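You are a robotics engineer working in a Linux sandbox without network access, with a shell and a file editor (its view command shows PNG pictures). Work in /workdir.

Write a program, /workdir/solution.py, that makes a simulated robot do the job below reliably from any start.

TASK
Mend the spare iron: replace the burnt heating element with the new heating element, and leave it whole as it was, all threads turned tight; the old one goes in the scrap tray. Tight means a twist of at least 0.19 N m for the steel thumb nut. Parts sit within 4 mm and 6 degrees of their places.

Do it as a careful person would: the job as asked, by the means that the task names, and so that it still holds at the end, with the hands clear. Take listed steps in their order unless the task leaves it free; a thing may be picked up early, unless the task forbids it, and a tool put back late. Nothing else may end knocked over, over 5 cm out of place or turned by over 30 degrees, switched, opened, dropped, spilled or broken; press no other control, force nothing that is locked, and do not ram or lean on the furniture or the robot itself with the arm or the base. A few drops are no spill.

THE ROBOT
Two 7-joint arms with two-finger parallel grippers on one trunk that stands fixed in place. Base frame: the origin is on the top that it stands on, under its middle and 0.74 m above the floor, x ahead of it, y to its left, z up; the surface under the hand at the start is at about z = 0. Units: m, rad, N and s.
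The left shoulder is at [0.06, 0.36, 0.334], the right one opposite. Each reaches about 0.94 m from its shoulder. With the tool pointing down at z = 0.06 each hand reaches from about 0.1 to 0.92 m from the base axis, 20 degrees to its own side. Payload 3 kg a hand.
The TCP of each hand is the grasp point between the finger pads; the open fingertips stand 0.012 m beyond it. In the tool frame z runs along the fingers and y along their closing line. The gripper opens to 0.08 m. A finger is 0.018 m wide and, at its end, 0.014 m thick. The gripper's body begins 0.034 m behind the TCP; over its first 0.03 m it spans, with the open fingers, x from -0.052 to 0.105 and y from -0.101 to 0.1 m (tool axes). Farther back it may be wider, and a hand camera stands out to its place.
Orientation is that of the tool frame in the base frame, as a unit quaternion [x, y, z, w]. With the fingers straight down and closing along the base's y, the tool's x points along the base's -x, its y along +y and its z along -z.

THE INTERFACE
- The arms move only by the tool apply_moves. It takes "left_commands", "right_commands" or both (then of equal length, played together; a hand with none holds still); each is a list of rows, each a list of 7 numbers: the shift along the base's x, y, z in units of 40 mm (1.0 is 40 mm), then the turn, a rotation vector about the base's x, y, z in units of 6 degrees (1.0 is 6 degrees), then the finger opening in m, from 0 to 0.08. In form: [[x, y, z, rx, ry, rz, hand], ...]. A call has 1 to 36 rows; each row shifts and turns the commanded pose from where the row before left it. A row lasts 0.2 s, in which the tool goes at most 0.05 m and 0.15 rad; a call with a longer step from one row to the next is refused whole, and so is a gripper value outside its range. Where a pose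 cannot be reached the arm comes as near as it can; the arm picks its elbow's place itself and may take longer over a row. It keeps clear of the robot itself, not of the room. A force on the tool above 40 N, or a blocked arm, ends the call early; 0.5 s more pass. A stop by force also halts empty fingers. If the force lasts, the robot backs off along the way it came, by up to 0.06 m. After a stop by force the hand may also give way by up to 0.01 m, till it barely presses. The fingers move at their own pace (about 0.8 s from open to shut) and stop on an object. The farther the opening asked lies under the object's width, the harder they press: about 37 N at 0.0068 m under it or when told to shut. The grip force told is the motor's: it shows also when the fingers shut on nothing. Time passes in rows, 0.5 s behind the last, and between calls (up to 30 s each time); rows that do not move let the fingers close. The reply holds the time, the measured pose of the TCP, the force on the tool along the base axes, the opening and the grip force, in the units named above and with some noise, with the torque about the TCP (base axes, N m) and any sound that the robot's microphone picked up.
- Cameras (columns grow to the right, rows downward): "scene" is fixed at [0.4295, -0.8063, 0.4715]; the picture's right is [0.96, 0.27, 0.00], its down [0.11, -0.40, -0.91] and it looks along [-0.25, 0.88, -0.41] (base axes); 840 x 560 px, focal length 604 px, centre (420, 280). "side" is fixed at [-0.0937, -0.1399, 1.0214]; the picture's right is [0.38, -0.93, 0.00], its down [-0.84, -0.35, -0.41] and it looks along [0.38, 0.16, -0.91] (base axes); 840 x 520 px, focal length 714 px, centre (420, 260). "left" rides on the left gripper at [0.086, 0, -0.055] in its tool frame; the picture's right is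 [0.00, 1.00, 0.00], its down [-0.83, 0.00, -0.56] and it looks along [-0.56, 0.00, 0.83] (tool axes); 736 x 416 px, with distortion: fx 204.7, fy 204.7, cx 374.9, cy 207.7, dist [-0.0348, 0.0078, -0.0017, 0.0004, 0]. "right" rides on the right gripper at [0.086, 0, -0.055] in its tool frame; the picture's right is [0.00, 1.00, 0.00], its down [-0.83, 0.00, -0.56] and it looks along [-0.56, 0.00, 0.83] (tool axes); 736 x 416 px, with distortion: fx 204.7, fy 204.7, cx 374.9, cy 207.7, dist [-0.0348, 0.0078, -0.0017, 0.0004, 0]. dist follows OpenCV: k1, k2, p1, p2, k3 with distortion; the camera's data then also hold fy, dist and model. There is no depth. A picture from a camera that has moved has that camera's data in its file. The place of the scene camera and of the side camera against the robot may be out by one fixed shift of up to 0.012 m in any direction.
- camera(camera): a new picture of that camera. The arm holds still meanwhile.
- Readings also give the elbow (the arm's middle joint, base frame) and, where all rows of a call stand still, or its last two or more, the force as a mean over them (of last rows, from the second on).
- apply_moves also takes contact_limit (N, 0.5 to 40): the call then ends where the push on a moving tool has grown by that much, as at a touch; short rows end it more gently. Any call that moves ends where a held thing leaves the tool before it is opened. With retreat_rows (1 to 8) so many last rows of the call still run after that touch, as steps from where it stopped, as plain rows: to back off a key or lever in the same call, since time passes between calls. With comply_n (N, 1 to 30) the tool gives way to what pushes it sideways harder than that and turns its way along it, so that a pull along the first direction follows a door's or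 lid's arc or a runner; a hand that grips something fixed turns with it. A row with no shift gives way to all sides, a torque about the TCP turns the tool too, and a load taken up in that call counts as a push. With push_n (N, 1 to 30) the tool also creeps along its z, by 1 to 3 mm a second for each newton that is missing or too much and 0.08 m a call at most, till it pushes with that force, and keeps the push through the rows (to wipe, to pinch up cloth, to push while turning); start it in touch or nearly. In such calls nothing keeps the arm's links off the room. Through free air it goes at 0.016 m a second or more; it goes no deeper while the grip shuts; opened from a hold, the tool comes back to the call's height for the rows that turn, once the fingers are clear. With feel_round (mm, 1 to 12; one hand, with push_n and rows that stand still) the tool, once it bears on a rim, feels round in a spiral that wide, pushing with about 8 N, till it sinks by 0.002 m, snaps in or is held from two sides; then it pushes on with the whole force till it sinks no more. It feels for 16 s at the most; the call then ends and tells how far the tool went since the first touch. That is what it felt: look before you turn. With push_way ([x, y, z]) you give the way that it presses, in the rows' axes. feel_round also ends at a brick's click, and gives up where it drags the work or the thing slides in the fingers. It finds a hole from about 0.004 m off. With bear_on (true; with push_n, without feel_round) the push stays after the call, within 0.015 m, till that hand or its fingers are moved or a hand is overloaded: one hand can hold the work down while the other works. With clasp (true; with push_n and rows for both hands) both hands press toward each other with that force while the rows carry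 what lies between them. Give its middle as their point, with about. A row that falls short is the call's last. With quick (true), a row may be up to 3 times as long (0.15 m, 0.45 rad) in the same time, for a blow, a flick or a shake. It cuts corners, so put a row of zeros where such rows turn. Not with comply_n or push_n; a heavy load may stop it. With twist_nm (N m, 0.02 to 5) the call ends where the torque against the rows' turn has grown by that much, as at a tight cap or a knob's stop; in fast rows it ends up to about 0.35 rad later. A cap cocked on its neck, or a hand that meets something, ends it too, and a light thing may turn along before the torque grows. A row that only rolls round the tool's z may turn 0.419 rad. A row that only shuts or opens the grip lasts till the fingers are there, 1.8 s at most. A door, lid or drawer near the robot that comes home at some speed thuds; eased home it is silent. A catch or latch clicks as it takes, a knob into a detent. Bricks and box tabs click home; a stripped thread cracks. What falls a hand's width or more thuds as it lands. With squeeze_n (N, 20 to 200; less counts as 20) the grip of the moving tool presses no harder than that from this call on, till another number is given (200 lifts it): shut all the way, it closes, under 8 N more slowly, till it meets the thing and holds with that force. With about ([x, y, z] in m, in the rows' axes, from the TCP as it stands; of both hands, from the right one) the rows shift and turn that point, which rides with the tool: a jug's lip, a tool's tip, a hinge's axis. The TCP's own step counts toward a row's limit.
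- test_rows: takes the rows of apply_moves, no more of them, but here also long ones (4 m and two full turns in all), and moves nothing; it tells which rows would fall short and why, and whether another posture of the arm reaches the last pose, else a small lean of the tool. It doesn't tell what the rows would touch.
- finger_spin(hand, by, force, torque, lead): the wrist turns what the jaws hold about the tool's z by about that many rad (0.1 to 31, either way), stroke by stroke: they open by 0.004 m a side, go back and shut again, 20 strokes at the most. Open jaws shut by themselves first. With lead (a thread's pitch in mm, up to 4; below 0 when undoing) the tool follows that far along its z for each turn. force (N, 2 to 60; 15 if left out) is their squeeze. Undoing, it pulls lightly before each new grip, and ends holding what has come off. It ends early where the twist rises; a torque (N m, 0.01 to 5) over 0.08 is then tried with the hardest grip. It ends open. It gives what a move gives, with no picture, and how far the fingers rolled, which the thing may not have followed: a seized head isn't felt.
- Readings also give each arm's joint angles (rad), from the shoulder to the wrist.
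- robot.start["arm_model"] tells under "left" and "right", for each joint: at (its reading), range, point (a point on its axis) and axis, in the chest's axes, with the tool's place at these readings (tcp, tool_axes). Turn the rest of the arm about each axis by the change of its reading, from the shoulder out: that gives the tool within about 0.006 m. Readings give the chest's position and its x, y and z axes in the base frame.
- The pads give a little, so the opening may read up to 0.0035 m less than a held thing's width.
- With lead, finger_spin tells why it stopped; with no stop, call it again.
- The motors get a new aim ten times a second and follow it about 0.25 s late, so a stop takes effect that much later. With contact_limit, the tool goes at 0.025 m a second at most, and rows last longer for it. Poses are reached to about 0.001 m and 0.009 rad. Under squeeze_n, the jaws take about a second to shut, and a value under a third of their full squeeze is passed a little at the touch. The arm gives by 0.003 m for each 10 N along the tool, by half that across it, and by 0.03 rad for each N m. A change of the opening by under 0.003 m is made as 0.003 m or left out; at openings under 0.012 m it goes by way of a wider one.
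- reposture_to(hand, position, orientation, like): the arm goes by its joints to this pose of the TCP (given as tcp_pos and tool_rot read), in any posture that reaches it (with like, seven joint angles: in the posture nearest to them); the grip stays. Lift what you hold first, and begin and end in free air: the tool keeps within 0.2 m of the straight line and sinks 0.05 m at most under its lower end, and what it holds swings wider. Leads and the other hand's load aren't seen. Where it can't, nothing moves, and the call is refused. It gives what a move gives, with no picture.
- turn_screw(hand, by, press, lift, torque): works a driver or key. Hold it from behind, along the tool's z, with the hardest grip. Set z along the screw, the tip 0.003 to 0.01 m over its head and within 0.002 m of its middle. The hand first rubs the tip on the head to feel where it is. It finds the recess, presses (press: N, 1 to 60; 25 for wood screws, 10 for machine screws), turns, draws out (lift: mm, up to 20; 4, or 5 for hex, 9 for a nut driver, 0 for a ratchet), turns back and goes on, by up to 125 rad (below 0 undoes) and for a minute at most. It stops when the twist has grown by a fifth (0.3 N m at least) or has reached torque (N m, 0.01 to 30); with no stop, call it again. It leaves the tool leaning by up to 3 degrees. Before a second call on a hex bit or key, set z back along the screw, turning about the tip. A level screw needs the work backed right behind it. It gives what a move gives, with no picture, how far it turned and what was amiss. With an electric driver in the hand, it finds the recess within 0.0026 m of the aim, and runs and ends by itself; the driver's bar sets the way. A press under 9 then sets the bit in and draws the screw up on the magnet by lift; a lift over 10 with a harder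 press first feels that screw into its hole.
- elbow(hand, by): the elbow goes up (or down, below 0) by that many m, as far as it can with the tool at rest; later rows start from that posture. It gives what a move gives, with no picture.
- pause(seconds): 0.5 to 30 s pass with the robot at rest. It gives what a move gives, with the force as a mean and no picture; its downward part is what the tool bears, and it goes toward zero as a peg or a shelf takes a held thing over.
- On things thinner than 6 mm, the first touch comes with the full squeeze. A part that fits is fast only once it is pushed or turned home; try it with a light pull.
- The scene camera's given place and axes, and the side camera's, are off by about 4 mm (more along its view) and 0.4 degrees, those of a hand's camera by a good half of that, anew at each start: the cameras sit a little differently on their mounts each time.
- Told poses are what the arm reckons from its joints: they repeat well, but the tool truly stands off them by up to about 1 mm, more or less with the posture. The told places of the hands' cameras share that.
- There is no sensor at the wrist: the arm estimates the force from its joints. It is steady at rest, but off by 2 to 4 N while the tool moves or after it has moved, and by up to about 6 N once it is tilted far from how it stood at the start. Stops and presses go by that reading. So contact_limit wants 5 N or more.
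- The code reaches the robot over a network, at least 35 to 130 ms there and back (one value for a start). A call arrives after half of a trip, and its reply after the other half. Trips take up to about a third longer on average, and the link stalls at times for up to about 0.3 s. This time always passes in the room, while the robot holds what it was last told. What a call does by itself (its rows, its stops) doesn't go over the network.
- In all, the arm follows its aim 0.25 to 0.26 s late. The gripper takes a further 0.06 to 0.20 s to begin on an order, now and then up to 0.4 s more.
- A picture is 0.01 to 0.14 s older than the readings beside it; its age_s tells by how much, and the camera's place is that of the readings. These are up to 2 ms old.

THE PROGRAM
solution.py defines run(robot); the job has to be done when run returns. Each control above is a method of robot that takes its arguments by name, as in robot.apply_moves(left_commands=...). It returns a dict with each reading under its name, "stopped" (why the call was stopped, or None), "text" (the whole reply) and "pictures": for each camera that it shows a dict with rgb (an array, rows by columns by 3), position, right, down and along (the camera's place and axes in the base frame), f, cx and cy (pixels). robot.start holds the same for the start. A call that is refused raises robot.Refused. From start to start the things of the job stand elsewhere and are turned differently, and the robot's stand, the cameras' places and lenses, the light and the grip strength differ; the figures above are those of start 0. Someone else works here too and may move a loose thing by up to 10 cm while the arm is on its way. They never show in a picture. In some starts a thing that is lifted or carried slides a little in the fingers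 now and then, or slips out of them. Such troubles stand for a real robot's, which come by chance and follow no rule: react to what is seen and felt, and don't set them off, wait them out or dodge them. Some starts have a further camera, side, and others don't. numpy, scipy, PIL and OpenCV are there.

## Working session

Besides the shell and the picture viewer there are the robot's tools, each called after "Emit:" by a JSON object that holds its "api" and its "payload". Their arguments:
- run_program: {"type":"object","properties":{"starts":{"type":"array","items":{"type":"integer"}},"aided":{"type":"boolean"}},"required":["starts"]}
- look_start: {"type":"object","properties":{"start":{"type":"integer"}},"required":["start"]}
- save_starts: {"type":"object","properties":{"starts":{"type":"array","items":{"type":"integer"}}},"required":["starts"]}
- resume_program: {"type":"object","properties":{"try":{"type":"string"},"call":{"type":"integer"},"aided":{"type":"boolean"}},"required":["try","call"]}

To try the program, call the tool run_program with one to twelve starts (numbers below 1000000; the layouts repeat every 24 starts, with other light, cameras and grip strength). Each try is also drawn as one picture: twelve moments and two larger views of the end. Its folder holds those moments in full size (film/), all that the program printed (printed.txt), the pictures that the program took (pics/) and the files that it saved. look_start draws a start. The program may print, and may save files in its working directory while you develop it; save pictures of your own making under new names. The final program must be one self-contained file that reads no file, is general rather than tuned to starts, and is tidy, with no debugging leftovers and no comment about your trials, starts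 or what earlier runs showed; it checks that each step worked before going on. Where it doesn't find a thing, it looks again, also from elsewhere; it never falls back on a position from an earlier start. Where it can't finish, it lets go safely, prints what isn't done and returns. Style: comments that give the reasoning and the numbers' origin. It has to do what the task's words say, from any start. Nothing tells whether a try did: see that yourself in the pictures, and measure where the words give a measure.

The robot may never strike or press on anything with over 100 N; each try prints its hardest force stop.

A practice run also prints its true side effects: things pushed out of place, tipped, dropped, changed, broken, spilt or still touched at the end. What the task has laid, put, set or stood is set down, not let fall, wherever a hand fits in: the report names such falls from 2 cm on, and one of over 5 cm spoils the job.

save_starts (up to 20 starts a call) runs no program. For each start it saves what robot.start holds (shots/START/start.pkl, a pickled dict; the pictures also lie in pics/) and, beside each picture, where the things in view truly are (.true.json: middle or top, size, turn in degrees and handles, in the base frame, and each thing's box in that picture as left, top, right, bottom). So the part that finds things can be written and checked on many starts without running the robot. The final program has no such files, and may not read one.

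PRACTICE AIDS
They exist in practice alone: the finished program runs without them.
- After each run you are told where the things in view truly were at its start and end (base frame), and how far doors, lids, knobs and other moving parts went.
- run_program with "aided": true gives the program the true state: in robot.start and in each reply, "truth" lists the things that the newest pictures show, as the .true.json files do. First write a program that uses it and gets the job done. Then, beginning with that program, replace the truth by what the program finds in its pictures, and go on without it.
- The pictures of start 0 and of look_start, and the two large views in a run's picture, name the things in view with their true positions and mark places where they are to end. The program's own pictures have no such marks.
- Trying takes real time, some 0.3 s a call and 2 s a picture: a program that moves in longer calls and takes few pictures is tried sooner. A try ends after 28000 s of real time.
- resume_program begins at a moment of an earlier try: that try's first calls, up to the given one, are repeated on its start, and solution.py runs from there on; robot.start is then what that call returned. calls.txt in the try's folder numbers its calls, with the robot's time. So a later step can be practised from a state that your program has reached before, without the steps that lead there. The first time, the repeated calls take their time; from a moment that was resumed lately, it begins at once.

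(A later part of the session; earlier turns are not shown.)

Emit:
{"api": "run_program", "payload": {"starts": [0,1,2,5,6,7,9,10,14,18,20,22], "aided": true}}

```text
start 0: the program ran to its end; ended at 254 s after 39 calls; force stops 0; side effects: si nut0 is still touched; picture: runs/023_start0/film.png
truly, at the start (base frame, m): heating element middle [0.257, -0.294, 0.019], turned 140.0 degrees; iron cover middle [0.235, -0.047, 0.044], turned -90.0 degrees; iron handle middle [0.235, -0.041, 0.089], turned -90.0 degrees; steel thumb nut middle [0.235, 0.008, 0.134], turned -90.0 degrees; steel thumb nut middle [0.235, -0.09, 0.134], turned -90.0 degrees; scrap top [0.274, 0.247, 0.004], turned -108.0 degrees; spare iron leaflet middle [0.516, -0.062, 0.133], turned -89.0 degrees; spare part board middle [0.291, -0.321, 0.004], turned -92.0 degrees; scrap tray middle [0.274, 0.247, 0.015], turned -108.0 degrees; spare iron sole middle [0.235, -0.05, 0.074], turned -90.0 degrees; repair mat middle [0.235, -0.05, 0.008], turned -90.0 degrees
truly, at the end (base frame, m): heating element middle [0.257, -0.294, 0.019], turned 140.0 degrees; iron cover middle [0.235, -0.047, 0.044], turned -90.0 degrees; iron handle middle [0.235, -0.041, 0.089], turned -90.0 degrees; steel thumb nut middle [0.235, 0.008, 0.176], turned -26.0 degrees; steel thumb nut middle [0.235, -0.09, 0.134], turned -90.0 degrees; scrap top [0.274, 0.247, 0.004], turned -108.0 degrees; spare iron sole middle [0.235, -0.05, 0.074], turned -90.0 degrees; repair mat middle [0.235, -0.05, 0.008], turned -90.0 degrees; olive t-shirt middle [0.373, -0.546, 0.049], its own corners (two of the hem, then the upper outer ends) [[0.39, -0.625, 0.006], [0.361, -0.53, 0.005], [0.481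, -0.617, 0.017], [0.317, -0.61, 0.005]], the middle of its top edge [0.41, -0.463, 0.011], 11% lying open; pressing cloth middle [0.168, -0.563, 0.023], its own corners [[0.121, -0.641, 0.026], [0.22, -0.636, 0.01], [0.213, -0.489, 0.03], [0.079, -0.504, 0.029]], 31% lying open; cloth dish middle [0.17, -0.57, 0.013], turned -90.0 degrees; tee tub middle [0.39, -0.545, 0.04], turned -90.0 degrees; scrap tray middle [0.274, 0.247, 0.015], turned -108.0 degrees; spare iron leaflet middle [0.516, -0.062, 0.133], turned -89.0 degrees; spare part board middle [0.291, -0.321, 0.004], turned -92.0 degrees
[39 p11 254s] !! bring: Trouble the rear nut can't be set down as it sits in the fingers
Not done: the rear nut can't be set down as it sits in the fingers
[39 p11 254s] END last fit [(np.float64(0.81), 289)] cpu 20 real 427

start 1: the program ran to its end; ended at 296 s after 62 calls; force stops 0; side effects: none; picture: runs/023_start1/film.png
truly, at the start (base frame, m): heating element middle [0.334, -0.34, 0.019], turned -74.0 degrees; iron cover middle [0.235, -0.097, 0.044], turned -90.0 degrees; iron handle middle [0.235, -0.091, 0.089], turned -90.0 degrees; steel thumb nut middle [0.235, -0.042, 0.134], turned -90.0 degrees; steel thumb nut middle [0.235, -0.14, 0.134], turned -90.0 degrees; scrap top [0.246, 0.166, 0.004], turned -86.0 degrees; spare iron leaflet middle [0.527, -0.103, 0.133], turned -90.0 degrees; spare part board middle [0.302, -0.354, 0.004], turned -87.0 degrees; olive t-shirt middle [0.373, -0.596, 0.049], its own corners (two of the hem, then the upper outer ends) [[0.39, -0.675, 0.006], [0.361, -0.58, 0.005], [0.481, -0.667, 0.017], [0.317, -0.66, 0.005]], the middle of its top edge [0.41, -0.513, 0.011], 11% lying open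; tee tub middle [0.39, -0.595, 0.04], turned -90.0 degrees; scrap tray middle [0.246, 0.166, 0.015], turned -86.0 degrees; spare iron sole middle [0.235, -0.1, 0.074], turned -90.0 degrees; repair mat middle [0.235, -0.1, 0.008], turned -90.0 degrees; pressing cloth middle [0.168, -0.613, 0.023], its own corners [[0.121, -0.691, 0.026], [0.22, -0.686, 0.01], [0.213, -0.539, 0.03], [0.079, -0.554, 0.029]], 31% lying open
truly, at the end (base frame, m): heating element middle [0.334, -0.34, 0.019], turned -74.0 degrees; iron cover middle [0.224, -0.079, 0.044], turned -80.0 degrees; iron handle middle [0.223, -0.074, 0.089], turned -80.0 degrees; steel thumb nut middle [0.507, 0.202, 0.009], turned -18.0 degrees; steel thumb nut middle [0.232, -0.122, 0.134], turned -80.0 degrees; scrap top [0.246, 0.166, 0.004], turned -86.0 degrees; spare iron sole middle [0.225, -0.083, 0.074], turned -80.0 degrees; repair mat middle [0.223, -0.09, 0.008], turned -85.0 degrees; olive t-shirt middle [0.373, -0.596, 0.049], its own corners (two of the hem, then the upper outer ends) [[0.39, -0.675, 0.006], [0.361, -0.58, 0.005], [0.481, -0.667, 0.017], [0.317, -0.66, 0.005]], the middle of its top edge [0.41, -0.513, 0.011], 11% lying open; pressing cloth middle [0.168, -0.613, 0.023], its own corners [[0.121, -0.691, 0.026], [0.22, -0.686, 0.01], [0.213, -0.539, 0.03], [0.079, -0.554, 0.029]], 31% lying open; tee tub middle [0.39, -0.595, 0.04], turned -90.0 degrees; cloth dish middle [0.17, -0.62, 0.013], turned -90.0 degrees; spare part board middle [0.302, -0.354, 0.004], turned -87.0 degrees; spare iron leaflet middle [0.527, -0.103, 0.133], turned -90.0 degrees; scrap tray middle [0.246, 0.166, 0.015], turned -86.0 degrees
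[62 p15 296s] !! track: Astray the front nut is not where it was
Not done: the front nut is not where it was
[62 p15 296s] END last fit [(np.float64(0.23), 216)] cpu 23 real 482

start 2: the program ran to its end; ended at 0 s after 1 calls; force stops 0; side effects: none; picture: runs/023_start2/film.png
truly, at the start (base frame, m): heating element middle [0.346, -0.301, 0.019], turned 67.0 degrees; iron cover middle [0.285, -0.047, 0.044], turned -90.0 degrees; iron handle middle [0.285, -0.041, 0.089], turned -90.0 degrees; steel thumb nut middle [0.285, 0.008, 0.134], turned -90.0 degrees; steel thumb nut middle [0.285, -0.09, 0.134], turned -90.0 degrees; scrap top [0.343, 0.261, 0.004], turned -111.0 degrees; spare iron leaflet middle [0.585, -0.05, 0.133], turned -90.0 degrees; spare part board middle [0.322, -0.309, 0.004], turned -98.0 degrees; scrap tray middle [0.343, 0.261, 0.015], turned -111.0 degrees; olive t-shirt middle [0.422, -0.546, 0.049], its own corners (two of the hem, then the upper outer ends) [[0.44, -0.625, 0.006], [0.411, -0.53, 0.005], [0.531, -0.617, 0.017], [0.366, -0.61, 0.005]], the middle of its top edge [0.46, -0.463, 0.011], 11% lying open; spare iron sole middle [0.285, -0.05, 0.074], turned -90.0 degrees; repair mat middle [0.285, -0.05, 0.008], turned -90.0 degrees; tee tub middle [0.44, -0.545, 0.04], turned -90.0 degrees
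truly, at the end (base frame, m): heating element middle [0.346, -0.301, 0.019], turned 67.0 degrees; iron cover middle [0.285, -0.047, 0.044], turned -90.0 degrees; iron handle middle [0.285, -0.041, 0.089], turned -90.0 degrees; steel thumb nut middle [0.285, 0.008, 0.134], turned -90.0 degrees; steel thumb nut middle [0.285, -0.09, 0.134], turned -90.0 degrees; scrap top [0.343, 0.261, 0.004], turned -111.0 degrees; spare iron leaflet middle [0.585, -0.05, 0.133], turned -90.0 degrees; spare part board middle [0.322, -0.309, 0.004], turned -98.0 degrees; scrap tray middle [0.343, 0.261, 0.015], turned -111.0 degrees; olive t-shirt middle [0.422, -0.546, 0.049], its own corners (two of the hem, then the upper outer ends) [[0.44, -0.625, 0.006], [0.411, -0.53, 0.005], [0.531, -0.617, 0.017], [0.366, -0.61, 0.005]], the middle of its top edge [0.46, -0.463, 0.011], 11% lying open; spare iron sole middle [0.285, -0.05, 0.074], turned -90.0 degrees; repair mat middle [0.285, -0.05, 0.008], turned -90.0 degrees; tee tub middle [0.44, -0.545, 0.04], turned -90.0 degrees
Not done: the left arm refused to move: 0.0801 is not a number from 0 to 0.08
[0 p0 0s] END last fit [] cpu 0 real 0

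start 5: the program ran to its end; ended at 545 s after 75 calls; force stops 0; side effects: si nut1 is still touched; picture: runs/023_start5/film.png
truly, at the start (base frame, m): heating element middle [0.352, -0.385, 0.019], turned -88.0 degrees; iron cover middle [0.335, -0.097, 0.044], turned -90.0 degrees; iron handle middle [0.335, -0.091, 0.089], turned -90.0 degrees; steel thumb nut middle [0.335, -0.042, 0.134], turned -90.0 degrees; steel thumb nut middle [0.335, -0.14, 0.134], turned -90.0 degrees; scrap top [0.396, 0.179, 0.004], turned -84.0 degrees; spare iron leaflet middle [0.597, -0.071, 0.133], turned -89.0 degrees; scrap tray middle [0.396, 0.179, 0.015], turned -84.0 degrees; spare part board middle [0.398, -0.357, 0.004], turned -79.0 degrees; olive t-shirt middle [0.472, -0.596, 0.049], its own corners (two of the hem, then the upper outer ends) [[0.49, -0.675, 0.006], [0.461, -0.58, 0.005], [0.581, -0.667, 0.017], [0.416, -0.66, 0.005]], the middle of its top edge [0.51, -0.513, 0.011], 11% lying open; spare iron sole middle [0.335, -0.1, 0.074], turned -90.0 degrees; tee tub middle [0.49, -0.595, 0.04], turned -90.0 degrees; repair mat middle [0.335, -0.1, 0.008], turned -90.0 degrees
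truly, at the end (base frame, m): heating element middle [0.352, -0.385, 0.019], turned -88.0 degrees; iron cover middle [0.334, -0.096, 0.044], turned -90.0 degrees; iron handle middle [0.334, -0.09, 0.089], turned -90.0 degrees; steel thumb nut middle [0.547, 0.366, 0.009], turned 26.0 degrees; steel thumb nut middle [0.334, -0.139, 0.175], turned -18.0 degrees; scrap top [0.396, 0.179, 0.004], turned -84.0 degrees; spare iron sole middle [0.334, -0.099, 0.074], turned -90.0 degrees; repair mat middle [0.335, -0.1, 0.008], turned -90.0 degrees; pressing cloth middle [0.267, -0.613, 0.023], its own corners [[0.22, -0.691, 0.026], [0.32, -0.686, 0.01], [0.313, -0.539, 0.03], [0.179, -0.554, 0.029]], 31% lying open; cloth dish middle [0.27, -0.62, 0.013], turned -90.0 degrees; spare iron leaflet middle [0.597, -0.071, 0.133], turned -89.0 degrees; olive t-shirt middle [0.472, -0.596, 0.049], its own corners (two of the hem, then the upper outer ends) [[0.49, -0.675, 0.006], [0.461, -0.58, 0.005], [0.581, -0.667, 0.017], [0.416, -0.66, 0.005]], the middle of its top edge [0.51, -0.513, 0.011], 11% lying open; spare part board middle [0.398, -0.357, 0.004], turned -79.0 degrees; tee tub middle [0.49, -0.595, 0.04], turned -90.0 degrees; scrap tray middle [0.396, 0.179, 0.015], turned -84.0 degrees
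truly, parts that move: door lever turns from 0 (shut) to 40 (open) degrees: -0 at the start, -0 to -0 on the way, -0 at the end
[75 p17 545s] !! bring: Trouble the front nut can't be set down as it sits in the fingers
Not done: the front nut can't be set down as it sits in the fingers
[75 p17 545s] END last fit [(np.float64(0.76), 332)] cpu 25 real 775

start 6: the program ran to its end; ended at 572 s after 76 calls; force stops 0; side effects: si nut1 is still touched; picture: runs/023_start6/film.png
truly, at the start (base frame, m): heating element middle [0.331, -0.306, 0.016], turned -177.0 degrees; iron cover middle [0.335, -0.047, 0.044], turned -90.0 degrees; iron handle middle [0.335, -0.041, 0.089], turned -90.0 degrees; steel thumb nut middle [0.335, 0.008, 0.134], turned -90.0 degrees; steel thumb nut middle [0.335, -0.09, 0.134], turned -90.0 degrees; scrap top [0.381, 0.261, 0.004], turned -96.0 degrees; spare iron leaflet middle [0.605, -0.067, 0.133], turned -90.0 degrees; spare part board middle [0.425, -0.305, 0.004], turned -94.0 degrees; scrap tray middle [0.381, 0.261, 0.015], turned -96.0 degrees; spare iron sole middle [0.335, -0.05, 0.074], turned -90.0 degrees; repair mat middle [0.335, -0.05, 0.008], turned -90.0 degrees; olive t-shirt middle [0.473, -0.546, 0.049], its own corners (two of the hem, then the upper outer ends) [[0.49, -0.625, 0.006], [0.461, -0.53, 0.005], [0.581, -0.617, 0.017], [0.417, -0.61, 0.005]], the middle of its top edge [0.51, -0.463, 0.011], 11% lying open
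truly, at the end (base frame, m): heating element middle [0.331, -0.306, 0.016], turned -177.0 degrees; iron cover middle [0.334, -0.047, 0.044], turned -90.0 degrees; iron handle middle [0.334, -0.041, 0.089], turned -90.0 degrees; steel thumb nut middle [0.382, 0.446, 0.009], turned 171.0 degrees; steel thumb nut middle [0.333, -0.09, 0.175], turned 142.0 degrees; scrap top [0.381, 0.261, 0.004], turned -96.0 degrees; spare iron sole middle [0.334, -0.05, 0.074], turned -90.0 degrees; repair mat middle [0.335, -0.05, 0.008], turned -90.0 degrees; pressing cloth middle [0.268, -0.563, 0.023], its own corners [[0.221, -0.641, 0.026], [0.32, -0.636, 0.01], [0.313, -0.488, 0.03], [0.179, -0.504, 0.029]], 31% lying open; cloth dish middle [0.27, -0.57, 0.013], turned -90.0 degrees; spare iron leaflet middle [0.605, -0.067, 0.133], turned -90.0 degrees; spare part board middle [0.425, -0.305, 0.004], turned -94.0 degrees; olive t-shirt middle [0.473, -0.546, 0.049], its own corners (two of the hem, then the upper outer ends) [[0.49, -0.625, 0.006], [0.461, -0.53, 0.005], [0.581, -0.617, 0.017], [0.417, -0.61, 0.005]], the middle of its top edge [0.51, -0.463, 0.011], 11% lying open; tee tub middle [0.49, -0.545, 0.04], turned -90.0 degrees; scrap tray middle [0.381, 0.261, 0.015], turned -96.0 degrees
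[76 p17 572s] !! bring: Trouble the front nut can't be set down as it sits in the fingers
Not done: the front nut can't be set down as it sits in the fingers
[76 p17 572s] END last fit [(np.float64(0.79), 288)] cpu 24 real 869

start 7: the program ran to its end; ended at 310 s after 54 calls; force stops 0; side effects: none; picture: runs/023_start7/film.png
truly, at the start (base frame, m): heating element middle [0.226, -0.447, 0.019], turned -175.0 degrees; iron cover middle [0.235, -0.147, 0.044], turned -90.0 degrees; iron handle middle [0.235, -0.141, 0.089], turned -90.0 degrees; steel thumb nut middle [0.235, -0.092, 0.134], turned -90.0 degrees; steel thumb nut middle [0.235, -0.19, 0.134], turned -90.0 degrees; scrap top [0.347, 0.156, 0.004], turned -91.0 degrees; spare part board middle [0.253, -0.412, 0.004], turned -83.0 degrees; olive t-shirt middle [0.373, -0.646, 0.049], its own corners (two of the hem, then the upper outer ends) [[0.39, -0.725, 0.006], [0.361, -0.63, 0.005], [0.481, -0.717, 0.017], [0.317, -0.71, 0.005]], the middle of its top edge [0.41, -0.563, 0.011], 11% lying open; spare iron leaflet middle [0.505, -0.214, 0.133], turned -87.0 degrees; tee tub middle [0.39, -0.645, 0.04], turned -90.0 degrees; pressing cloth middle [0.168, -0.663, 0.023], its own corners [[0.121, -0.741, 0.026], [0.22, -0.736, 0.01], [0.213, -0.589, 0.03], [0.079, -0.604, 0.029]], 31% lying open; scrap tray middle [0.347, 0.156, 0.015], turned -91.0 degrees; spare iron sole middle [0.235, -0.15, 0.074], turned -90.0 degrees; cloth dish middle [0.17, -0.67, 0.013], turned -90.0 degrees; repair mat middle [0.235, -0.15, 0.008], turned -90.0 degrees
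truly, at the end (base frame, m): heating element middle [0.226, -0.447, 0.019], turned -175.0 degrees; iron cover middle [0.235, -0.146, 0.044], turned -90.0 degrees; iron handle middle [0.235, -0.14, 0.089], turned -90.0 degrees; steel thumb nut middle [0.233, 0.019, 0.009], turned -18.0 degrees; steel thumb nut middle [0.235, -0.189, 0.134], turned -90.0 degrees; scrap top [0.347, 0.156, 0.004], turned -91.0 degrees; spare iron sole middle [0.235, -0.149, 0.074], turned -90.0 degrees; olive t-shirt middle [0.373, -0.646, 0.049], its own corners (two of the hem, then the upper outer ends) [[0.39, -0.725, 0.006], [0.361, -0.63, 0.005], [0.481, -0.717, 0.017], [0.317, -0.71, 0.005]], the middle of its top edge [0.41, -0.563, 0.011], 11% lying open; repair mat middle [0.235, -0.15, 0.008], turned -90.0 degrees; scrap tray middle [0.347, 0.156, 0.015], turned -91.0 degrees; pressing cloth middle [0.168, -0.663, 0.023], its own corners [[0.121, -0.741, 0.026], [0.22, -0.736, 0.01], [0.213, -0.589, 0.03], [0.079, -0.604, 0.029]], 31% lying open; tee tub middle [0.39, -0.645, 0.04], turned -90.0 degrees; cloth dish middle [0.17, -0.67, 0.013], turned -90.0 degrees; spare part board middle [0.253, -0.412, 0.004], turned -83.0 degrees; spare iron leaflet middle [0.505, -0.214, 0.133], turned -87.0 degrees
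[54 p14 310s] !! unscrew: Trouble the left hand did not get to [ 0.235 -0.172  0.191] stopped in row 6 (left hand): the arm was blocked (forearm on something outside); th
Not done: the left hand did not get to [ 0.235 -0.172  0.191] stopped in row 6 (left hand): the arm was blocked (forearm on something outside); the commanded pose is now the measured one
[54 p14 310s] END last fit [(np.float64(0.72), 235)] cpu 22 real 497

start 9: the program ran to its end; ended at 257 s after 41 calls; force stops 0; side effects: si nut0 is still touched; picture: runs/023_start9/film.png
truly, at the start (base frame, m): heating element middle [0.309, -0.298, 0.019], turned -176.0 degrees; iron cover middle [0.235, -0.097, 0.044], turned -90.0 degrees; iron handle middle [0.235, -0.091, 0.089], turned -90.0 degrees; steel thumb nut middle [0.235, -0.042, 0.134], turned -90.0 degrees; steel thumb nut middle [0.235, -0.14, 0.134], turned -90.0 degrees; scrap top [0.279, 0.185, 0.004], turned -89.0 degrees; spare iron leaflet middle [0.512, -0.187, 0.133], turned -91.0 degrees; spare part board middle [0.315, -0.36, 0.004], turned -90.0 degrees; olive t-shirt middle [0.373, -0.596, 0.049], its own corners (two of the hem, then the upper outer ends) [[0.39, -0.675, 0.006], [0.361, -0.58, 0.005], [0.481, -0.667, 0.017], [0.317, -0.66, 0.005]], the middle of its top edge [0.41, -0.513, 0.011], 11% lying open; tee tub middle [0.39, -0.595, 0.04], turned -90.0 degrees; scrap tray middle [0.279, 0.185, 0.015], turned -89.0 degrees; spare iron sole middle [0.235, -0.1, 0.074], turned -90.0 degrees; repair mat middle [0.235, -0.1, 0.008], turned -90.0 degrees
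truly, at the end (base frame, m): heating element middle [0.309, -0.298, 0.019], turned -176.0 degrees; iron cover middle [0.227, -0.084, 0.044], turned -80.0 degrees; iron handle middle [0.226, -0.078, 0.089], turned -80.0 degrees; steel thumb nut middle [0.217, -0.029, 0.196], turned -53.0 degrees; steel thumb nut middle [0.234, -0.126, 0.134], turned -80.0 degrees; scrap top [0.279, 0.185, 0.004], turned -89.0 degrees; spare iron sole middle [0.227, -0.087, 0.074], turned -80.0 degrees; repair mat middle [0.226, -0.094, 0.008], turned -86.0 degrees; olive t-shirt middle [0.373, -0.596, 0.049], its own corners (two of the hem, then the upper outer ends) [[0.39, -0.675, 0.006], [0.361, -0.58, 0.005], [0.481, -0.667, 0.017], [0.317, -0.66, 0.005]], the middle of its top edge [0.41, -0.513, 0.011], 11% lying open; pressing cloth middle [0.168, -0.613, 0.023], its own corners [[0.121, -0.691, 0.026], [0.22, -0.686, 0.01], [0.213, -0.539, 0.03], [0.079, -0.554, 0.029]], 31% lying open; tee tub middle [0.39, -0.595, 0.04], turned -90.0 degrees; cloth dish middle [0.17, -0.62, 0.013], turned -90.0 degrees; scrap tray middle [0.279, 0.185, 0.015], turned -89.0 degrees; spare iron leaflet middle [0.512, -0.187, 0.133], turned -91.0 degrees; spare part board middle [0.315, -0.36, 0.004], turned -90.0 degrees
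[41 p11 257s] !! bring: Trouble the rear nut can't be set down as it sits in the fingers
Not done: the rear nut can't be set down as it sits in the fingers
[41 p11 257s] END last fit [(np.float64(0.61), 293)] cpu 21 real 425

start 10: the program ran to its end; ended at 302 s after 66 calls; force stops 0; side effects: none; picture: runs/023_start10/film.png
truly, at the start (base frame, m): heating element middle [0.378, -0.287, 0.016], turned -86.0 degrees; iron cover middle [0.235, -0.097, 0.044], turned -90.0 degrees; iron handle middle [0.235, -0.091, 0.089], turned -90.0 degrees; steel thumb nut middle [0.235, -0.042, 0.134], turned -90.0 degrees; steel thumb nut middle [0.235, -0.14, 0.134], turned -90.0 degrees; scrap top [0.316, 0.186, 0.004], turned -105.0 degrees; spare iron leaflet middle [0.535, -0.1, 0.133], turned -90.0 degrees; scrap tray middle [0.316, 0.186, 0.015], turned -105.0 degrees; spare iron sole middle [0.235, -0.1, 0.074], turned -90.0 degrees; repair mat middle [0.235, -0.1, 0.008], turned -90.0 degrees; spare part board middle [0.315, -0.36, 0.004], turned -90.0 degrees; olive t-shirt middle [0.373, -0.596, 0.049], its own corners (two of the hem, then the upper outer ends) [[0.39, -0.675, 0.006], [0.361, -0.58, 0.005], [0.481, -0.667, 0.017], [0.317, -0.66, 0.005]], the middle of its top edge [0.41, -0.513, 0.011], 11% lying open; tee tub middle [0.39, -0.595, 0.04], turned -90.0 degrees
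truly, at the end (base frame, m): heating element middle [0.378, -0.287, 0.016], turned -86.0 degrees; iron cover middle [0.232, -0.081, 0.044], turned -83.0 degrees; iron handle middle [0.231, -0.075, 0.089], turned -83.0 degrees; steel thumb nut middle [0.49, 0.35, 0.009], turned -62.0 degrees; steel thumb nut middle [0.237, -0.124, 0.134], turned -83.0 degrees; scrap top [0.316, 0.186, 0.004], turned -105.0 degrees; spare iron sole middle [0.232, -0.084, 0.074], turned -83.0 degrees; repair mat middle [0.23, -0.091, 0.008], turned -88.0 degrees; olive t-shirt middle [0.373, -0.596, 0.049], its own corners (two of the hem, then the upper outer ends) [[0.39, -0.675, 0.006], [0.361, -0.58, 0.005], [0.481, -0.667, 0.017], [0.317, -0.66, 0.005]], the middle of its top edge [0.41, -0.513, 0.011], 11% lying open; pressing cloth middle [0.168, -0.613, 0.023], its own corners [[0.121, -0.691, 0.026], [0.22, -0.686, 0.01], [0.213, -0.539, 0.03], [0.079, -0.554, 0.029]], 31% lying open; tee tub middle [0.39, -0.595, 0.04], turned -90.0 degrees; cloth dish middle [0.17, -0.62, 0.013], turned -90.0 degrees; spare part board middle [0.315, -0.36, 0.004], turned -90.0 degrees; spare iron leaflet middle [0.535, -0.1, 0.133], turned -90.0 degrees; scrap tray middle [0.316, 0.186, 0.015], turned -105.0 degrees
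[66 p15 302s] !! track: Astray the front nut is not where it was
Not done: the front nut is not where it was
[66 p15 302s] END last fit [(np.float64(0.27), 224)] cpu 22 real 465

start 14: the program ran to its end; ended at 496 s after 69 calls; force stops 0; side effects: si nut1 is still touched; picture: runs/023_start14/film.png
truly, at the start (base frame, m): heating element middle [0.348, -0.326, 0.023], turned -26.0 degrees; iron cover middle [0.285, -0.097, 0.044], turned -90.0 degrees; iron handle middle [0.285, -0.091, 0.089], turned -90.0 degrees; steel thumb nut middle [0.285, -0.042, 0.134], turned -90.0 degrees; steel thumb nut middle [0.285, -0.14, 0.134], turned -90.0 degrees; scrap top [0.332, 0.21, 0.004], turned -80.0 degrees; spare iron leaflet middle [0.562, -0.114, 0.133], turned -89.0 degrees; scrap tray middle [0.332, 0.21, 0.015], turned -80.0 degrees; spare part board middle [0.376, -0.365, 0.004], turned -91.0 degrees; spare iron sole middle [0.285, -0.1, 0.074], turned -90.0 degrees; repair mat middle [0.285, -0.1, 0.008], turned -90.0 degrees
truly, at the end (base frame, m): heating element middle [0.348, -0.326, 0.023], turned -26.0 degrees; iron cover middle [0.284, -0.096, 0.044], turned -90.0 degrees; iron handle middle [0.284, -0.09, 0.089], turned -90.0 degrees; steel thumb nut middle [0.586, 0.336, 0.009], turned 72.0 degrees; steel thumb nut middle [0.285, -0.139, 0.176], turned -44.0 degrees; scrap top [0.332, 0.21, 0.004], turned -80.0 degrees; spare iron sole middle [0.284, -0.099, 0.074], turned -90.0 degrees; repair mat middle [0.285, -0.1, 0.008], turned -90.0 degrees; pressing cloth middle [0.217, -0.613, 0.023], its own corners [[0.17, -0.691, 0.026], [0.27, -0.686, 0.01], [0.263, -0.539, 0.03], [0.129, -0.554, 0.029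]], 31% lying open; cloth dish middle [0.22, -0.62, 0.013], turned -90.0 degrees; olive t-shirt middle [0.422, -0.596, 0.049], its own corners (two of the hem, then the upper outer ends) [[0.44, -0.675, 0.006], [0.411, -0.58, 0.005], [0.531, -0.667, 0.017], [0.366, -0.66, 0.005]], the middle of its top edge [0.46, -0.513, 0.011], 11% lying open; tee tub middle [0.44, -0.595, 0.04], turned -90.0 degrees; spare iron leaflet middle [0.562, -0.114, 0.133], turned -89.0 degrees; spare part board middle [0.376, -0.365, 0.004], turned -91.0 degrees; scrap tray middle [0.332, 0.21, 0.015], turned -80.0 degrees
[69 p17 495s] !! bring: Trouble the front nut can't be set down as it sits in the fingers
Not done: the front nut can't be set down as it sits in the fingers
[69 p17 495s] END last fit [(np.float64(0.85), 286)] cpu 23 real 794

start 18: the program ran to its end; ended at 265 s after 41 calls; force stops 0; side effects: si nut0 is still touched; picture: runs/023_start18/film.png
truly, at the start (base frame, m): heating element middle [0.382, -0.284, 0.017], turned -180.0 degrees; iron cover middle [0.335, 0.003, 0.044], turned -90.0 degrees; iron handle middle [0.335, 0.009, 0.089], turned -90.0 degrees; steel thumb nut middle [0.335, 0.058, 0.134], turned -90.0 degrees; steel thumb nut middle [0.335, -0.04, 0.134], turned -90.0 degrees; scrap top [0.387, 0.322, 0.004], turned -95.0 degrees; spare iron leaflet middle [0.594, 0.073, 0.133], turned -90.0 degrees; scrap tray middle [0.387, 0.322, 0.015], turned -95.0 degrees; spare part board middle [0.476, -0.26, 0.004], turned -94.0 degrees; spare iron sole middle [0.335, 0.0, 0.074], turned -90.0 degrees; repair mat middle [0.335, 0.0, 0.008], turned -90.0 degrees; olive t-shirt middle [0.472, -0.496, 0.049], its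 own corners (two of the hem, then the upper outer ends) [[0.49, -0.575, 0.006], [0.461, -0.48, 0.005], [0.581, -0.567, 0.017], [0.416, -0.56, 0.005]], the middle of its top edge [0.51, -0.413, 0.011], 11% lying open
truly, at the end (base frame, m): heating element middle [0.382, -0.284, 0.017], turned -180.0 degrees; iron cover middle [0.335, 0.004, 0.044], turned -89.0 degrees; iron handle middle [0.335, 0.009, 0.089], turned -89.0 degrees; steel thumb nut middle [0.335, 0.058, 0.175], turned -16.0 degrees; steel thumb nut middle [0.335, -0.04, 0.134], turned -89.0 degrees; scrap top [0.387, 0.322, 0.004], turned -95.0 degrees; spare iron sole middle [0.335, 0.0, 0.074], turned -89.0 degrees; repair mat middle [0.335, 0.0, 0.008], turned -90.0 degrees; pressing cloth middle [0.268, -0.513, 0.023], its own corners [[0.221, -0.591, 0.026], [0.32, -0.586, 0.01], [0.313, -0.438, 0.03], [0.179, -0.454, 0.029]], 31% lying open; cloth dish middle [0.27, -0.52, 0.013], turned -90.0 degrees; spare iron leaflet middle [0.594, 0.073, 0.133], turned -90.0 degrees; olive t-shirt middle [0.472, -0.496, 0.049], its own corners (two of the hem, then the upper outer ends) [[0.49, -0.575, 0.006], [0.461, -0.48, 0.005], [0.581, -0.567, 0.017], [0.416, -0.56, 0.005]], the middle of its top edge [0.51, -0.413, 0.011], 11% lying open; scrap tray middle [0.387, 0.322, 0.015], turned -95.0 degrees; tee tub middle [0.49, -0.495, 0.04], turned -90.0 degrees; spare part board middle [0.476, -0.26, 0.004], turned -94.0 degrees
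[41 p11 264s] !! bring: Trouble the rear nut can't be set down as it sits in the fingers
Not done: the rear nut can't be set down as it sits in the fingers
[41 p11 264s] END last fit [(np.float64(0.64), 298)] cpu 23 real 461

start 20: the program ran to its end; ended at 0 s after 1 calls; force stops 0; side effects: none; picture: runs/023_start20/film.png
truly, at the start (base frame, m): heating element middle [0.274, -0.383, 0.017], turned 155.0 degrees; iron cover middle [0.285, -0.097, 0.044], turned -90.0 degrees; iron handle middle [0.285, -0.091, 0.089], turned -90.0 degrees; steel thumb nut middle [0.285, -0.042, 0.134], turned -90.0 degrees; steel thumb nut middle [0.285, -0.14, 0.134], turned -90.0 degrees; scrap top [0.368, 0.173, 0.004], turned -94.0 degrees; spare iron leaflet middle [0.573, -0.125, 0.133], turned -87.0 degrees; spare part board middle [0.365, -0.36, 0.004], turned -90.0 degrees; scrap tray middle [0.368, 0.173, 0.015], turned -94.0 degrees; olive t-shirt middle [0.423, -0.596, 0.049], its own corners (two of the hem, then the upper outer ends) [[0.44, -0.675, 0.006], [0.411, -0.58, 0.005], [0.531, -0.667, 0.017], [0.367, -0.66, 0.005]], the middle of its top edge [0.46, -0.513, 0.011], 11% lying open; tee tub middle [0.44, -0.595, 0.04], turned -90.0 degrees; spare iron sole middle [0.285, -0.1, 0.074], turned -90.0 degrees; repair mat middle [0.285, -0.1, 0.008], turned -90.0 degrees
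truly, at the end (base frame, m): heating element middle [0.274, -0.383, 0.017], turned 155.0 degrees; iron cover middle [0.285, -0.097, 0.044], turned -90.0 degrees; iron handle middle [0.285, -0.091, 0.089], turned -90.0 degrees; steel thumb nut middle [0.285, -0.042, 0.134], turned -90.0 degrees; steel thumb nut middle [0.285, -0.14, 0.134], turned -90.0 degrees; scrap top [0.368, 0.173, 0.004], turned -94.0 degrees; spare iron leaflet middle [0.573, -0.125, 0.133], turned -87.0 degrees; spare part board middle [0.365, -0.36, 0.004], turned -90.0 degrees; scrap tray middle [0.368, 0.173, 0.015], turned -94.0 degrees; olive t-shirt middle [0.423, -0.596, 0.049], its own corners (two of the hem, then the upper outer ends) [[0.44, -0.675, 0.006], [0.411, -0.58, 0.005], [0.531, -0.667, 0.017], [0.367, -0.66, 0.005]], the middle of its top edge [0.46, -0.513, 0.011], 11% lying open; tee tub middle [0.44, -0.595, 0.04], turned -90.0 degrees; spare iron sole middle [0.285, -0.1, 0.074], turned -90.0 degrees; repair mat middle [0.285, -0.1, 0.008], turned -90.0 degrees
Not done: the left arm refused to move: 0.0801 is not a number from 0 to 0.08
[0 p0 0s] END last fit [] cpu 0 real 0

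start 22: the program ran to its end; ended at 0 s after 1 calls; force stops 0; side effects: none; picture: runs/023_start22/film.png
truly, at the start (base frame, m): heating element middle [0.357, -0.408, 0.019], turned 156.0 degrees; iron cover middle [0.285, -0.097, 0.044], turned -90.0 degrees; iron handle middle [0.285, -0.091, 0.089], turned -90.0 degrees; steel thumb nut middle [0.285, -0.042, 0.134], turned -90.0 degrees; steel thumb nut middle [0.285, -0.14, 0.134], turned -90.0 degrees; scrap top [0.347, 0.203, 0.004], turned -84.0 degrees; spare iron leaflet middle [0.573, -0.166, 0.133], turned -87.0 degrees; spare part board middle [0.36, -0.365, 0.004], turned -82.0 degrees; scrap tray middle [0.347, 0.203, 0.015], turned -84.0 degrees; spare iron sole middle [0.285, -0.1, 0.074], turned -90.0 degrees
truly, at the end (base frame, m): heating element middle [0.357, -0.408, 0.019], turned 156.0 degrees; iron cover middle [0.285, -0.097, 0.044], turned -90.0 degrees; iron handle middle [0.285, -0.091, 0.089], turned -90.0 degrees; steel thumb nut middle [0.285, -0.042, 0.134], turned -90.0 degrees; steel thumb nut middle [0.285, -0.14, 0.134], turned -90.0 degrees; scrap top [0.347, 0.203, 0.004], turned -84.0 degrees; spare iron leaflet middle [0.573, -0.166, 0.133], turned -87.0 degrees; spare part board middle [0.36, -0.365, 0.004], turned -82.0 degrees; scrap tray middle [0.347, 0.203, 0.015], turned -84.0 degrees; spare iron sole middle [0.285, -0.1, 0.074], turned -90.0 degrees
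Not done: the left arm refused to move: 0.0801 is not a number from 0 to 0.08
[0 p0 0s] END last fit [] cpu 0 real 0
```

```bash
cd /workdir
for n in 1 9 7; do echo "--- $n"; grep -A30 '== unscrew rear' runs/023_start$n/say.txt | cut -c1-260; done
```

```text
--- 1
[28 p8 42s] == unscrew rear nut cpu 21
[28 p8 42s] plan rear nut cpu 0.2 left grip [0]
[31 p9 64s]   track rear nut n1 m 0.81 s 219 at [235.1, -42.2, 134.6] yaw -0.0 tilt 0.0 ERR [0.1, -0.2, 0.6]
[34 p10 67s]   track rear nut n2 m 0.73 s 316 at [235.2, -42.0, 134.6] yaw -0.0 tilt 0.0 ERR [0.2, -0.0, 0.6]
[35 p10 142s]    finger_spin {'hand': 'left', 'by': -25, 'lead': -1, 'torque': 0.6} p=[0.2346, -0.0424, 0.1448] F=[0.3, 0.8, -0.6] w=0.0406 STOP= fingers rolled: -16.93 | strokes: 6
[36 p10 214s]    finger_spin {'hand': 'left', 'by': -25, 'lead': -1, 'torque': 0.6} p=[0.2291, -0.0309, 0.147] F=[0.8, 0.7, -0.2] w=0.0406 STOP= fingers rolled: -15.708 | strokes: 6
[37 p10 260s]    finger_spin {'hand': 'left', 'by': -25, 'lead': -1, 'torque': 0.6} p=[0.2149, -0.0251, 0.1525] F=[-0.5, 0.7, -0.7] w=0.0244 STOP=it has come off its thread and is still held fingers rolled: -9.425 | strokes: 4
[40 p11 264s]   weigh rear nut m 0.85 s 289 w 0.0243 slid [0.1, -0.1, 0.1] [0.5, 0.6, -0.0] at [214.6, -25.3, 196.5] yaw 71.1 tilt 1.0 ERR [0.6, 0.7, 0.5] Ttilt 1
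[40 p11 264s] == bring rear nut cpu 22
[42 p11 268s]    elbow {'hand': 'left', 'by': -0.03} p=[0.3536, 0.0822, 0.2027] F=[-0.5, -0.4, -1.3] w=0.0243 STOP= 
[44 p11 271s]    elbow {'hand': 'left', 'by': -0.041} p=[0.4374, 0.1464, 0.203] F=[0.1, 1.3, -1.1] w=0.0243 STOP= 
[46 p11 273s]    elbow {'hand': 'left', 'by': -0.036} p=[0.4792, 0.1785, 0.2029] F=[-0.1, 0.9, -1.2] w=0.0243 STOP= 
[48 p12 276s]   weigh rear nut m 0.65 s 288 w 0.0243 slid [0.2, 0.1, 0.5] [0.4, -3.8, -0.0] at [507.6, 200.2, 58.2] yaw -89.9 tilt 4.5 ERR [0.6, -0.8, -0.8]
[51 p12 281s]    apply_moves {'contact_limit': 6} p=[0.5069, 0.201, 0.0157] F=[0.3, 1.0, -0.8] w=0.0243 STOP=stopped in row 7 (left hand): the force on the tool changed by as much 
[51 p12 281s]   lower rear nut -> True over home 0.2
[52 p13 281s]   weigh rear nut m 0.64 s 289 w 0.0243 slid [-0.6, 0.0, 1.0] [0.5, -4.5, 0.0] at [506.9, 200.3, 8.1] yaw -89.9 tilt 0.9 ERR [-0.1, -1.7, -0.9] Ttilt 4
[55 p14 285s]   track rear nut n1 m 0.75 s 230 at [506.7, 201.7, 8.6] yaw -90.0 tilt 0.0 ERR [-0.3, -0.3, -0.4]
[55 p14 285s] == unscrew front nut cpu 22
[55 p14 285s] plan front nut cpu 0.2 left grip [0]
[58 p14 291s]    elbow {'hand': 'left', 'by': 0.053} p=[0.4008, 0.0681, 0.1919] F=[0.5, -0.1, -1.1] w=0.0423 STOP= 
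[60 p14 294s]    elbow {'hand': 'left', 'by': 0.05} p=[0.2955, -0.0637, 0.1908] F=[0.6, 1.5, -0.8] w=0.0423 STOP= 
[62 p15 296s] !! track: Astray the front nut is not where it was
[62 p15 296s] END last fit [(np.float64(0.23), 216)] cpu 23 real 482
--- 9
[28 p8 44s] == unscrew rear nut cpu 20
[28 p8 44s] plan rear nut cpu 0.2 left grip [0]
[31 p9 65s]   track rear nut n1 m 0.82 s 218 at [234.8, -41.7, 134.5] yaw 0.1 tilt 0.0 ERR [-0.2, 0.3, 0.5]
[34 p10 69s]   track rear nut n2 m 0.72 s 316 at [235.1, -41.8, 134.5] yaw 0.1 tilt 0.0 ERR [0.1, 0.2, 0.5]
[35 p10 144s]    finger_spin {'hand': 'left', 'by': -25, 'lead': -1, 'torque': 0.6} p=[0.2343, -0.0424, 0.1444] F=[-0.2, 0.6, -1.5] w=0.0403 STOP= fingers rolled: -16.93 | strokes: 6
[36 p10 219s]    finger_spin {'hand': 'left', 'by': -25, 'lead': -1, 'torque': 0.6} p=[0.2154, -0.0365, 0.1437] F=[-0.3, 0.4, -1.8] w=0.0403 STOP= fingers rolled: -15.708 | strokes: 6
[37 p10 252s]    finger_spin {'hand': 'left', 'by': -25, 'lead': -1, 'torque': 0.6} p=[0.2168, -0.0301, 0.1503] F=[0.1, -0.5, -1.8] w=0.0244 STOP=it has come off its thread and is still held fingers rolled: -6.632 | strokes: 3
[39 p10 255s]    elbow {'hand': 'left', 'by': -0.03} p=[0.2167, -0.0303, 0.1502] F=[0.6, 0.4, -2.7] w=0.0244 STOP= 
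[41 p11 257s]   weigh rear nut m 0.61 s 293 w 0.0244 slid [-1.2, 0.1, -1.4] [-0.0, -4.7, -0.1] at [217.5, -27.9, 195.3] yaw 54.8 tilt 4.0 ERR [0.5, 1.1, -0.7] Ttilt 1
[41 p11 257s] == bring rear nut cpu 21
[41 p11 257s] !! bring: Trouble the rear nut can't be set down as it sits in the fingers
[41 p11 257s] END last fit [(np.float64(0.61), 293)] cpu 21 real 425
--- 7
[25 p8 41s] == unscrew rear nut cpu 20
[25 p8 41s] plan rear nut cpu 0.2 left grip [0]
[28 p9 63s]   track rear nut n1 m 0.84 s 220 at [234.7, -91.5, 134.5] yaw 0.1 tilt 0.0 ERR [-0.3, 0.5, 0.5]
[31 p10 66s]   track rear nut n2 m 0.72 s 320 at [234.6, -91.7, 134.5] yaw 0.1 tilt 0.0 ERR [-0.4, 0.3, 0.5]
[33 p10 133s]    finger_spin {'hand': 'left', 'by': -25, 'lead': -1, 'torque': 0.6} p=[0.2349, -0.0918, 0.1437] F=[0.0, 0.7, -0.3] w=0.0403 STOP= fingers rolled: -13.788 | strokes: 5
[34 p10 197s]    finger_spin {'hand': 'left', 'by': -25, 'lead': -1, 'torque': 0.6} p=[0.2347, -0.0916, 0.1456] F=[-0.4, -0.8, -1.1] w=0.0385 STOP= fingers rolled: -12.392 | strokes: 5
[35 p10 262s]    finger_spin {'hand': 'left', 'by': -25, 'lead': -1, 'torque': 0.6} p=[0.2347, -0.0915, 0.1475] F=[1.2, 0.5, -0.8] w=0.0385 STOP= fingers rolled: -12.392 | strokes: 5
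[36 p10 283s]    finger_spin {'hand': 'left', 'by': -25, 'lead': -1, 'torque': 0.6} p=[0.2348, -0.0917, 0.1523] F=[-0.7, 0.6, -0.9] w=0.0244 STOP=it has come off its thread and is still held fingers rolled: -2.967 | strokes: 2
[39 p11 286s]   weigh rear nut m 0.84 s 290 w 0.0244 slid [-0.3, 0.2, 0.3] [-0.2, -0.1, -0.0] at [234.6, -91.2, 175.9] yaw 41.9 tilt 0.5 ERR [-0.4, 0.8, -0.1] Ttilt 1
[39 p11 286s] == bring rear nut cpu 21
[41 p11 292s]    elbow {'hand': 'left', 'by': -0.018} p=[0.2329, 0.019, 0.1824] F=[1.2, 1.5, -1.2] w=0.0244 STOP= 
[44 p12 295s]   weigh rear nut m 0.81 s 290 w 0.0244 slid [-0.1, -0.0, 0.6] [-0.0, 0.2, 0.0] at [233.1, 19.6, 58.3] yaw -89.9 tilt 0.4 ERR [0.1, -0.4, 0.3] Ttilt 1
[47 p12 301s]    apply_moves {'contact_limit': 6} p=[0.2334, 0.0187, 0.0152] F=[-0.8, 0.9, 1.3] w=0.0244 STOP=stopped in row 6 (left hand): the force on the tool changed by as much 
[47 p12 301s]   lower rear nut -> True over home -0.3
[48 p13 301s]   weigh rear nut m 0.82 s 291 w 0.0244 slid [0.3, 0.1, -0.2] [0.1, 0.2, -0.0] at [233.5, 19.0, 8.9] yaw -90.0 tilt 0.2 ERR [0.5, -0.0, -0.1]
[51 p14 304s]   track rear nut n1 m 0.72 s 235 at [233.4, 18.7, 8.4] yaw -90.0 tilt 0.0 ERR [0.4, -0.3, -0.6]
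[51 p14 304s] == unscrew front nut cpu 21
[51 p14 304s] plan front nut cpu 0.2 left grip [0]
[53 p14 307s]    elbow {'hand': 'left', 'by': -0.017} p=[0.2334, 0.0191, 0.0552] F=[1.0, 0.7, -0.3] w=0.0422 STOP= 
[54 p14 310s]    apply_moves {} p=[0.2311, 0.0185, 0.1644] F=[-1.6, -1.1, -1.8] w=0.0422 STOP=stopped in row 6 (left hand): the arm was blocked (forearm on somethin the left forearm leant on something, up to 150 N
[54 p14 310s] !! unscrew: Trouble the left hand did not get to [ 0.235 -0.172  0.191] stopped in row 6 (left hand): the arm was blocked (forearm on something outside); the commanded pose is now the measured one
[54 p14 310s] END last fit [(np.float64(0.72), 235)] cpu 22 real 497
```

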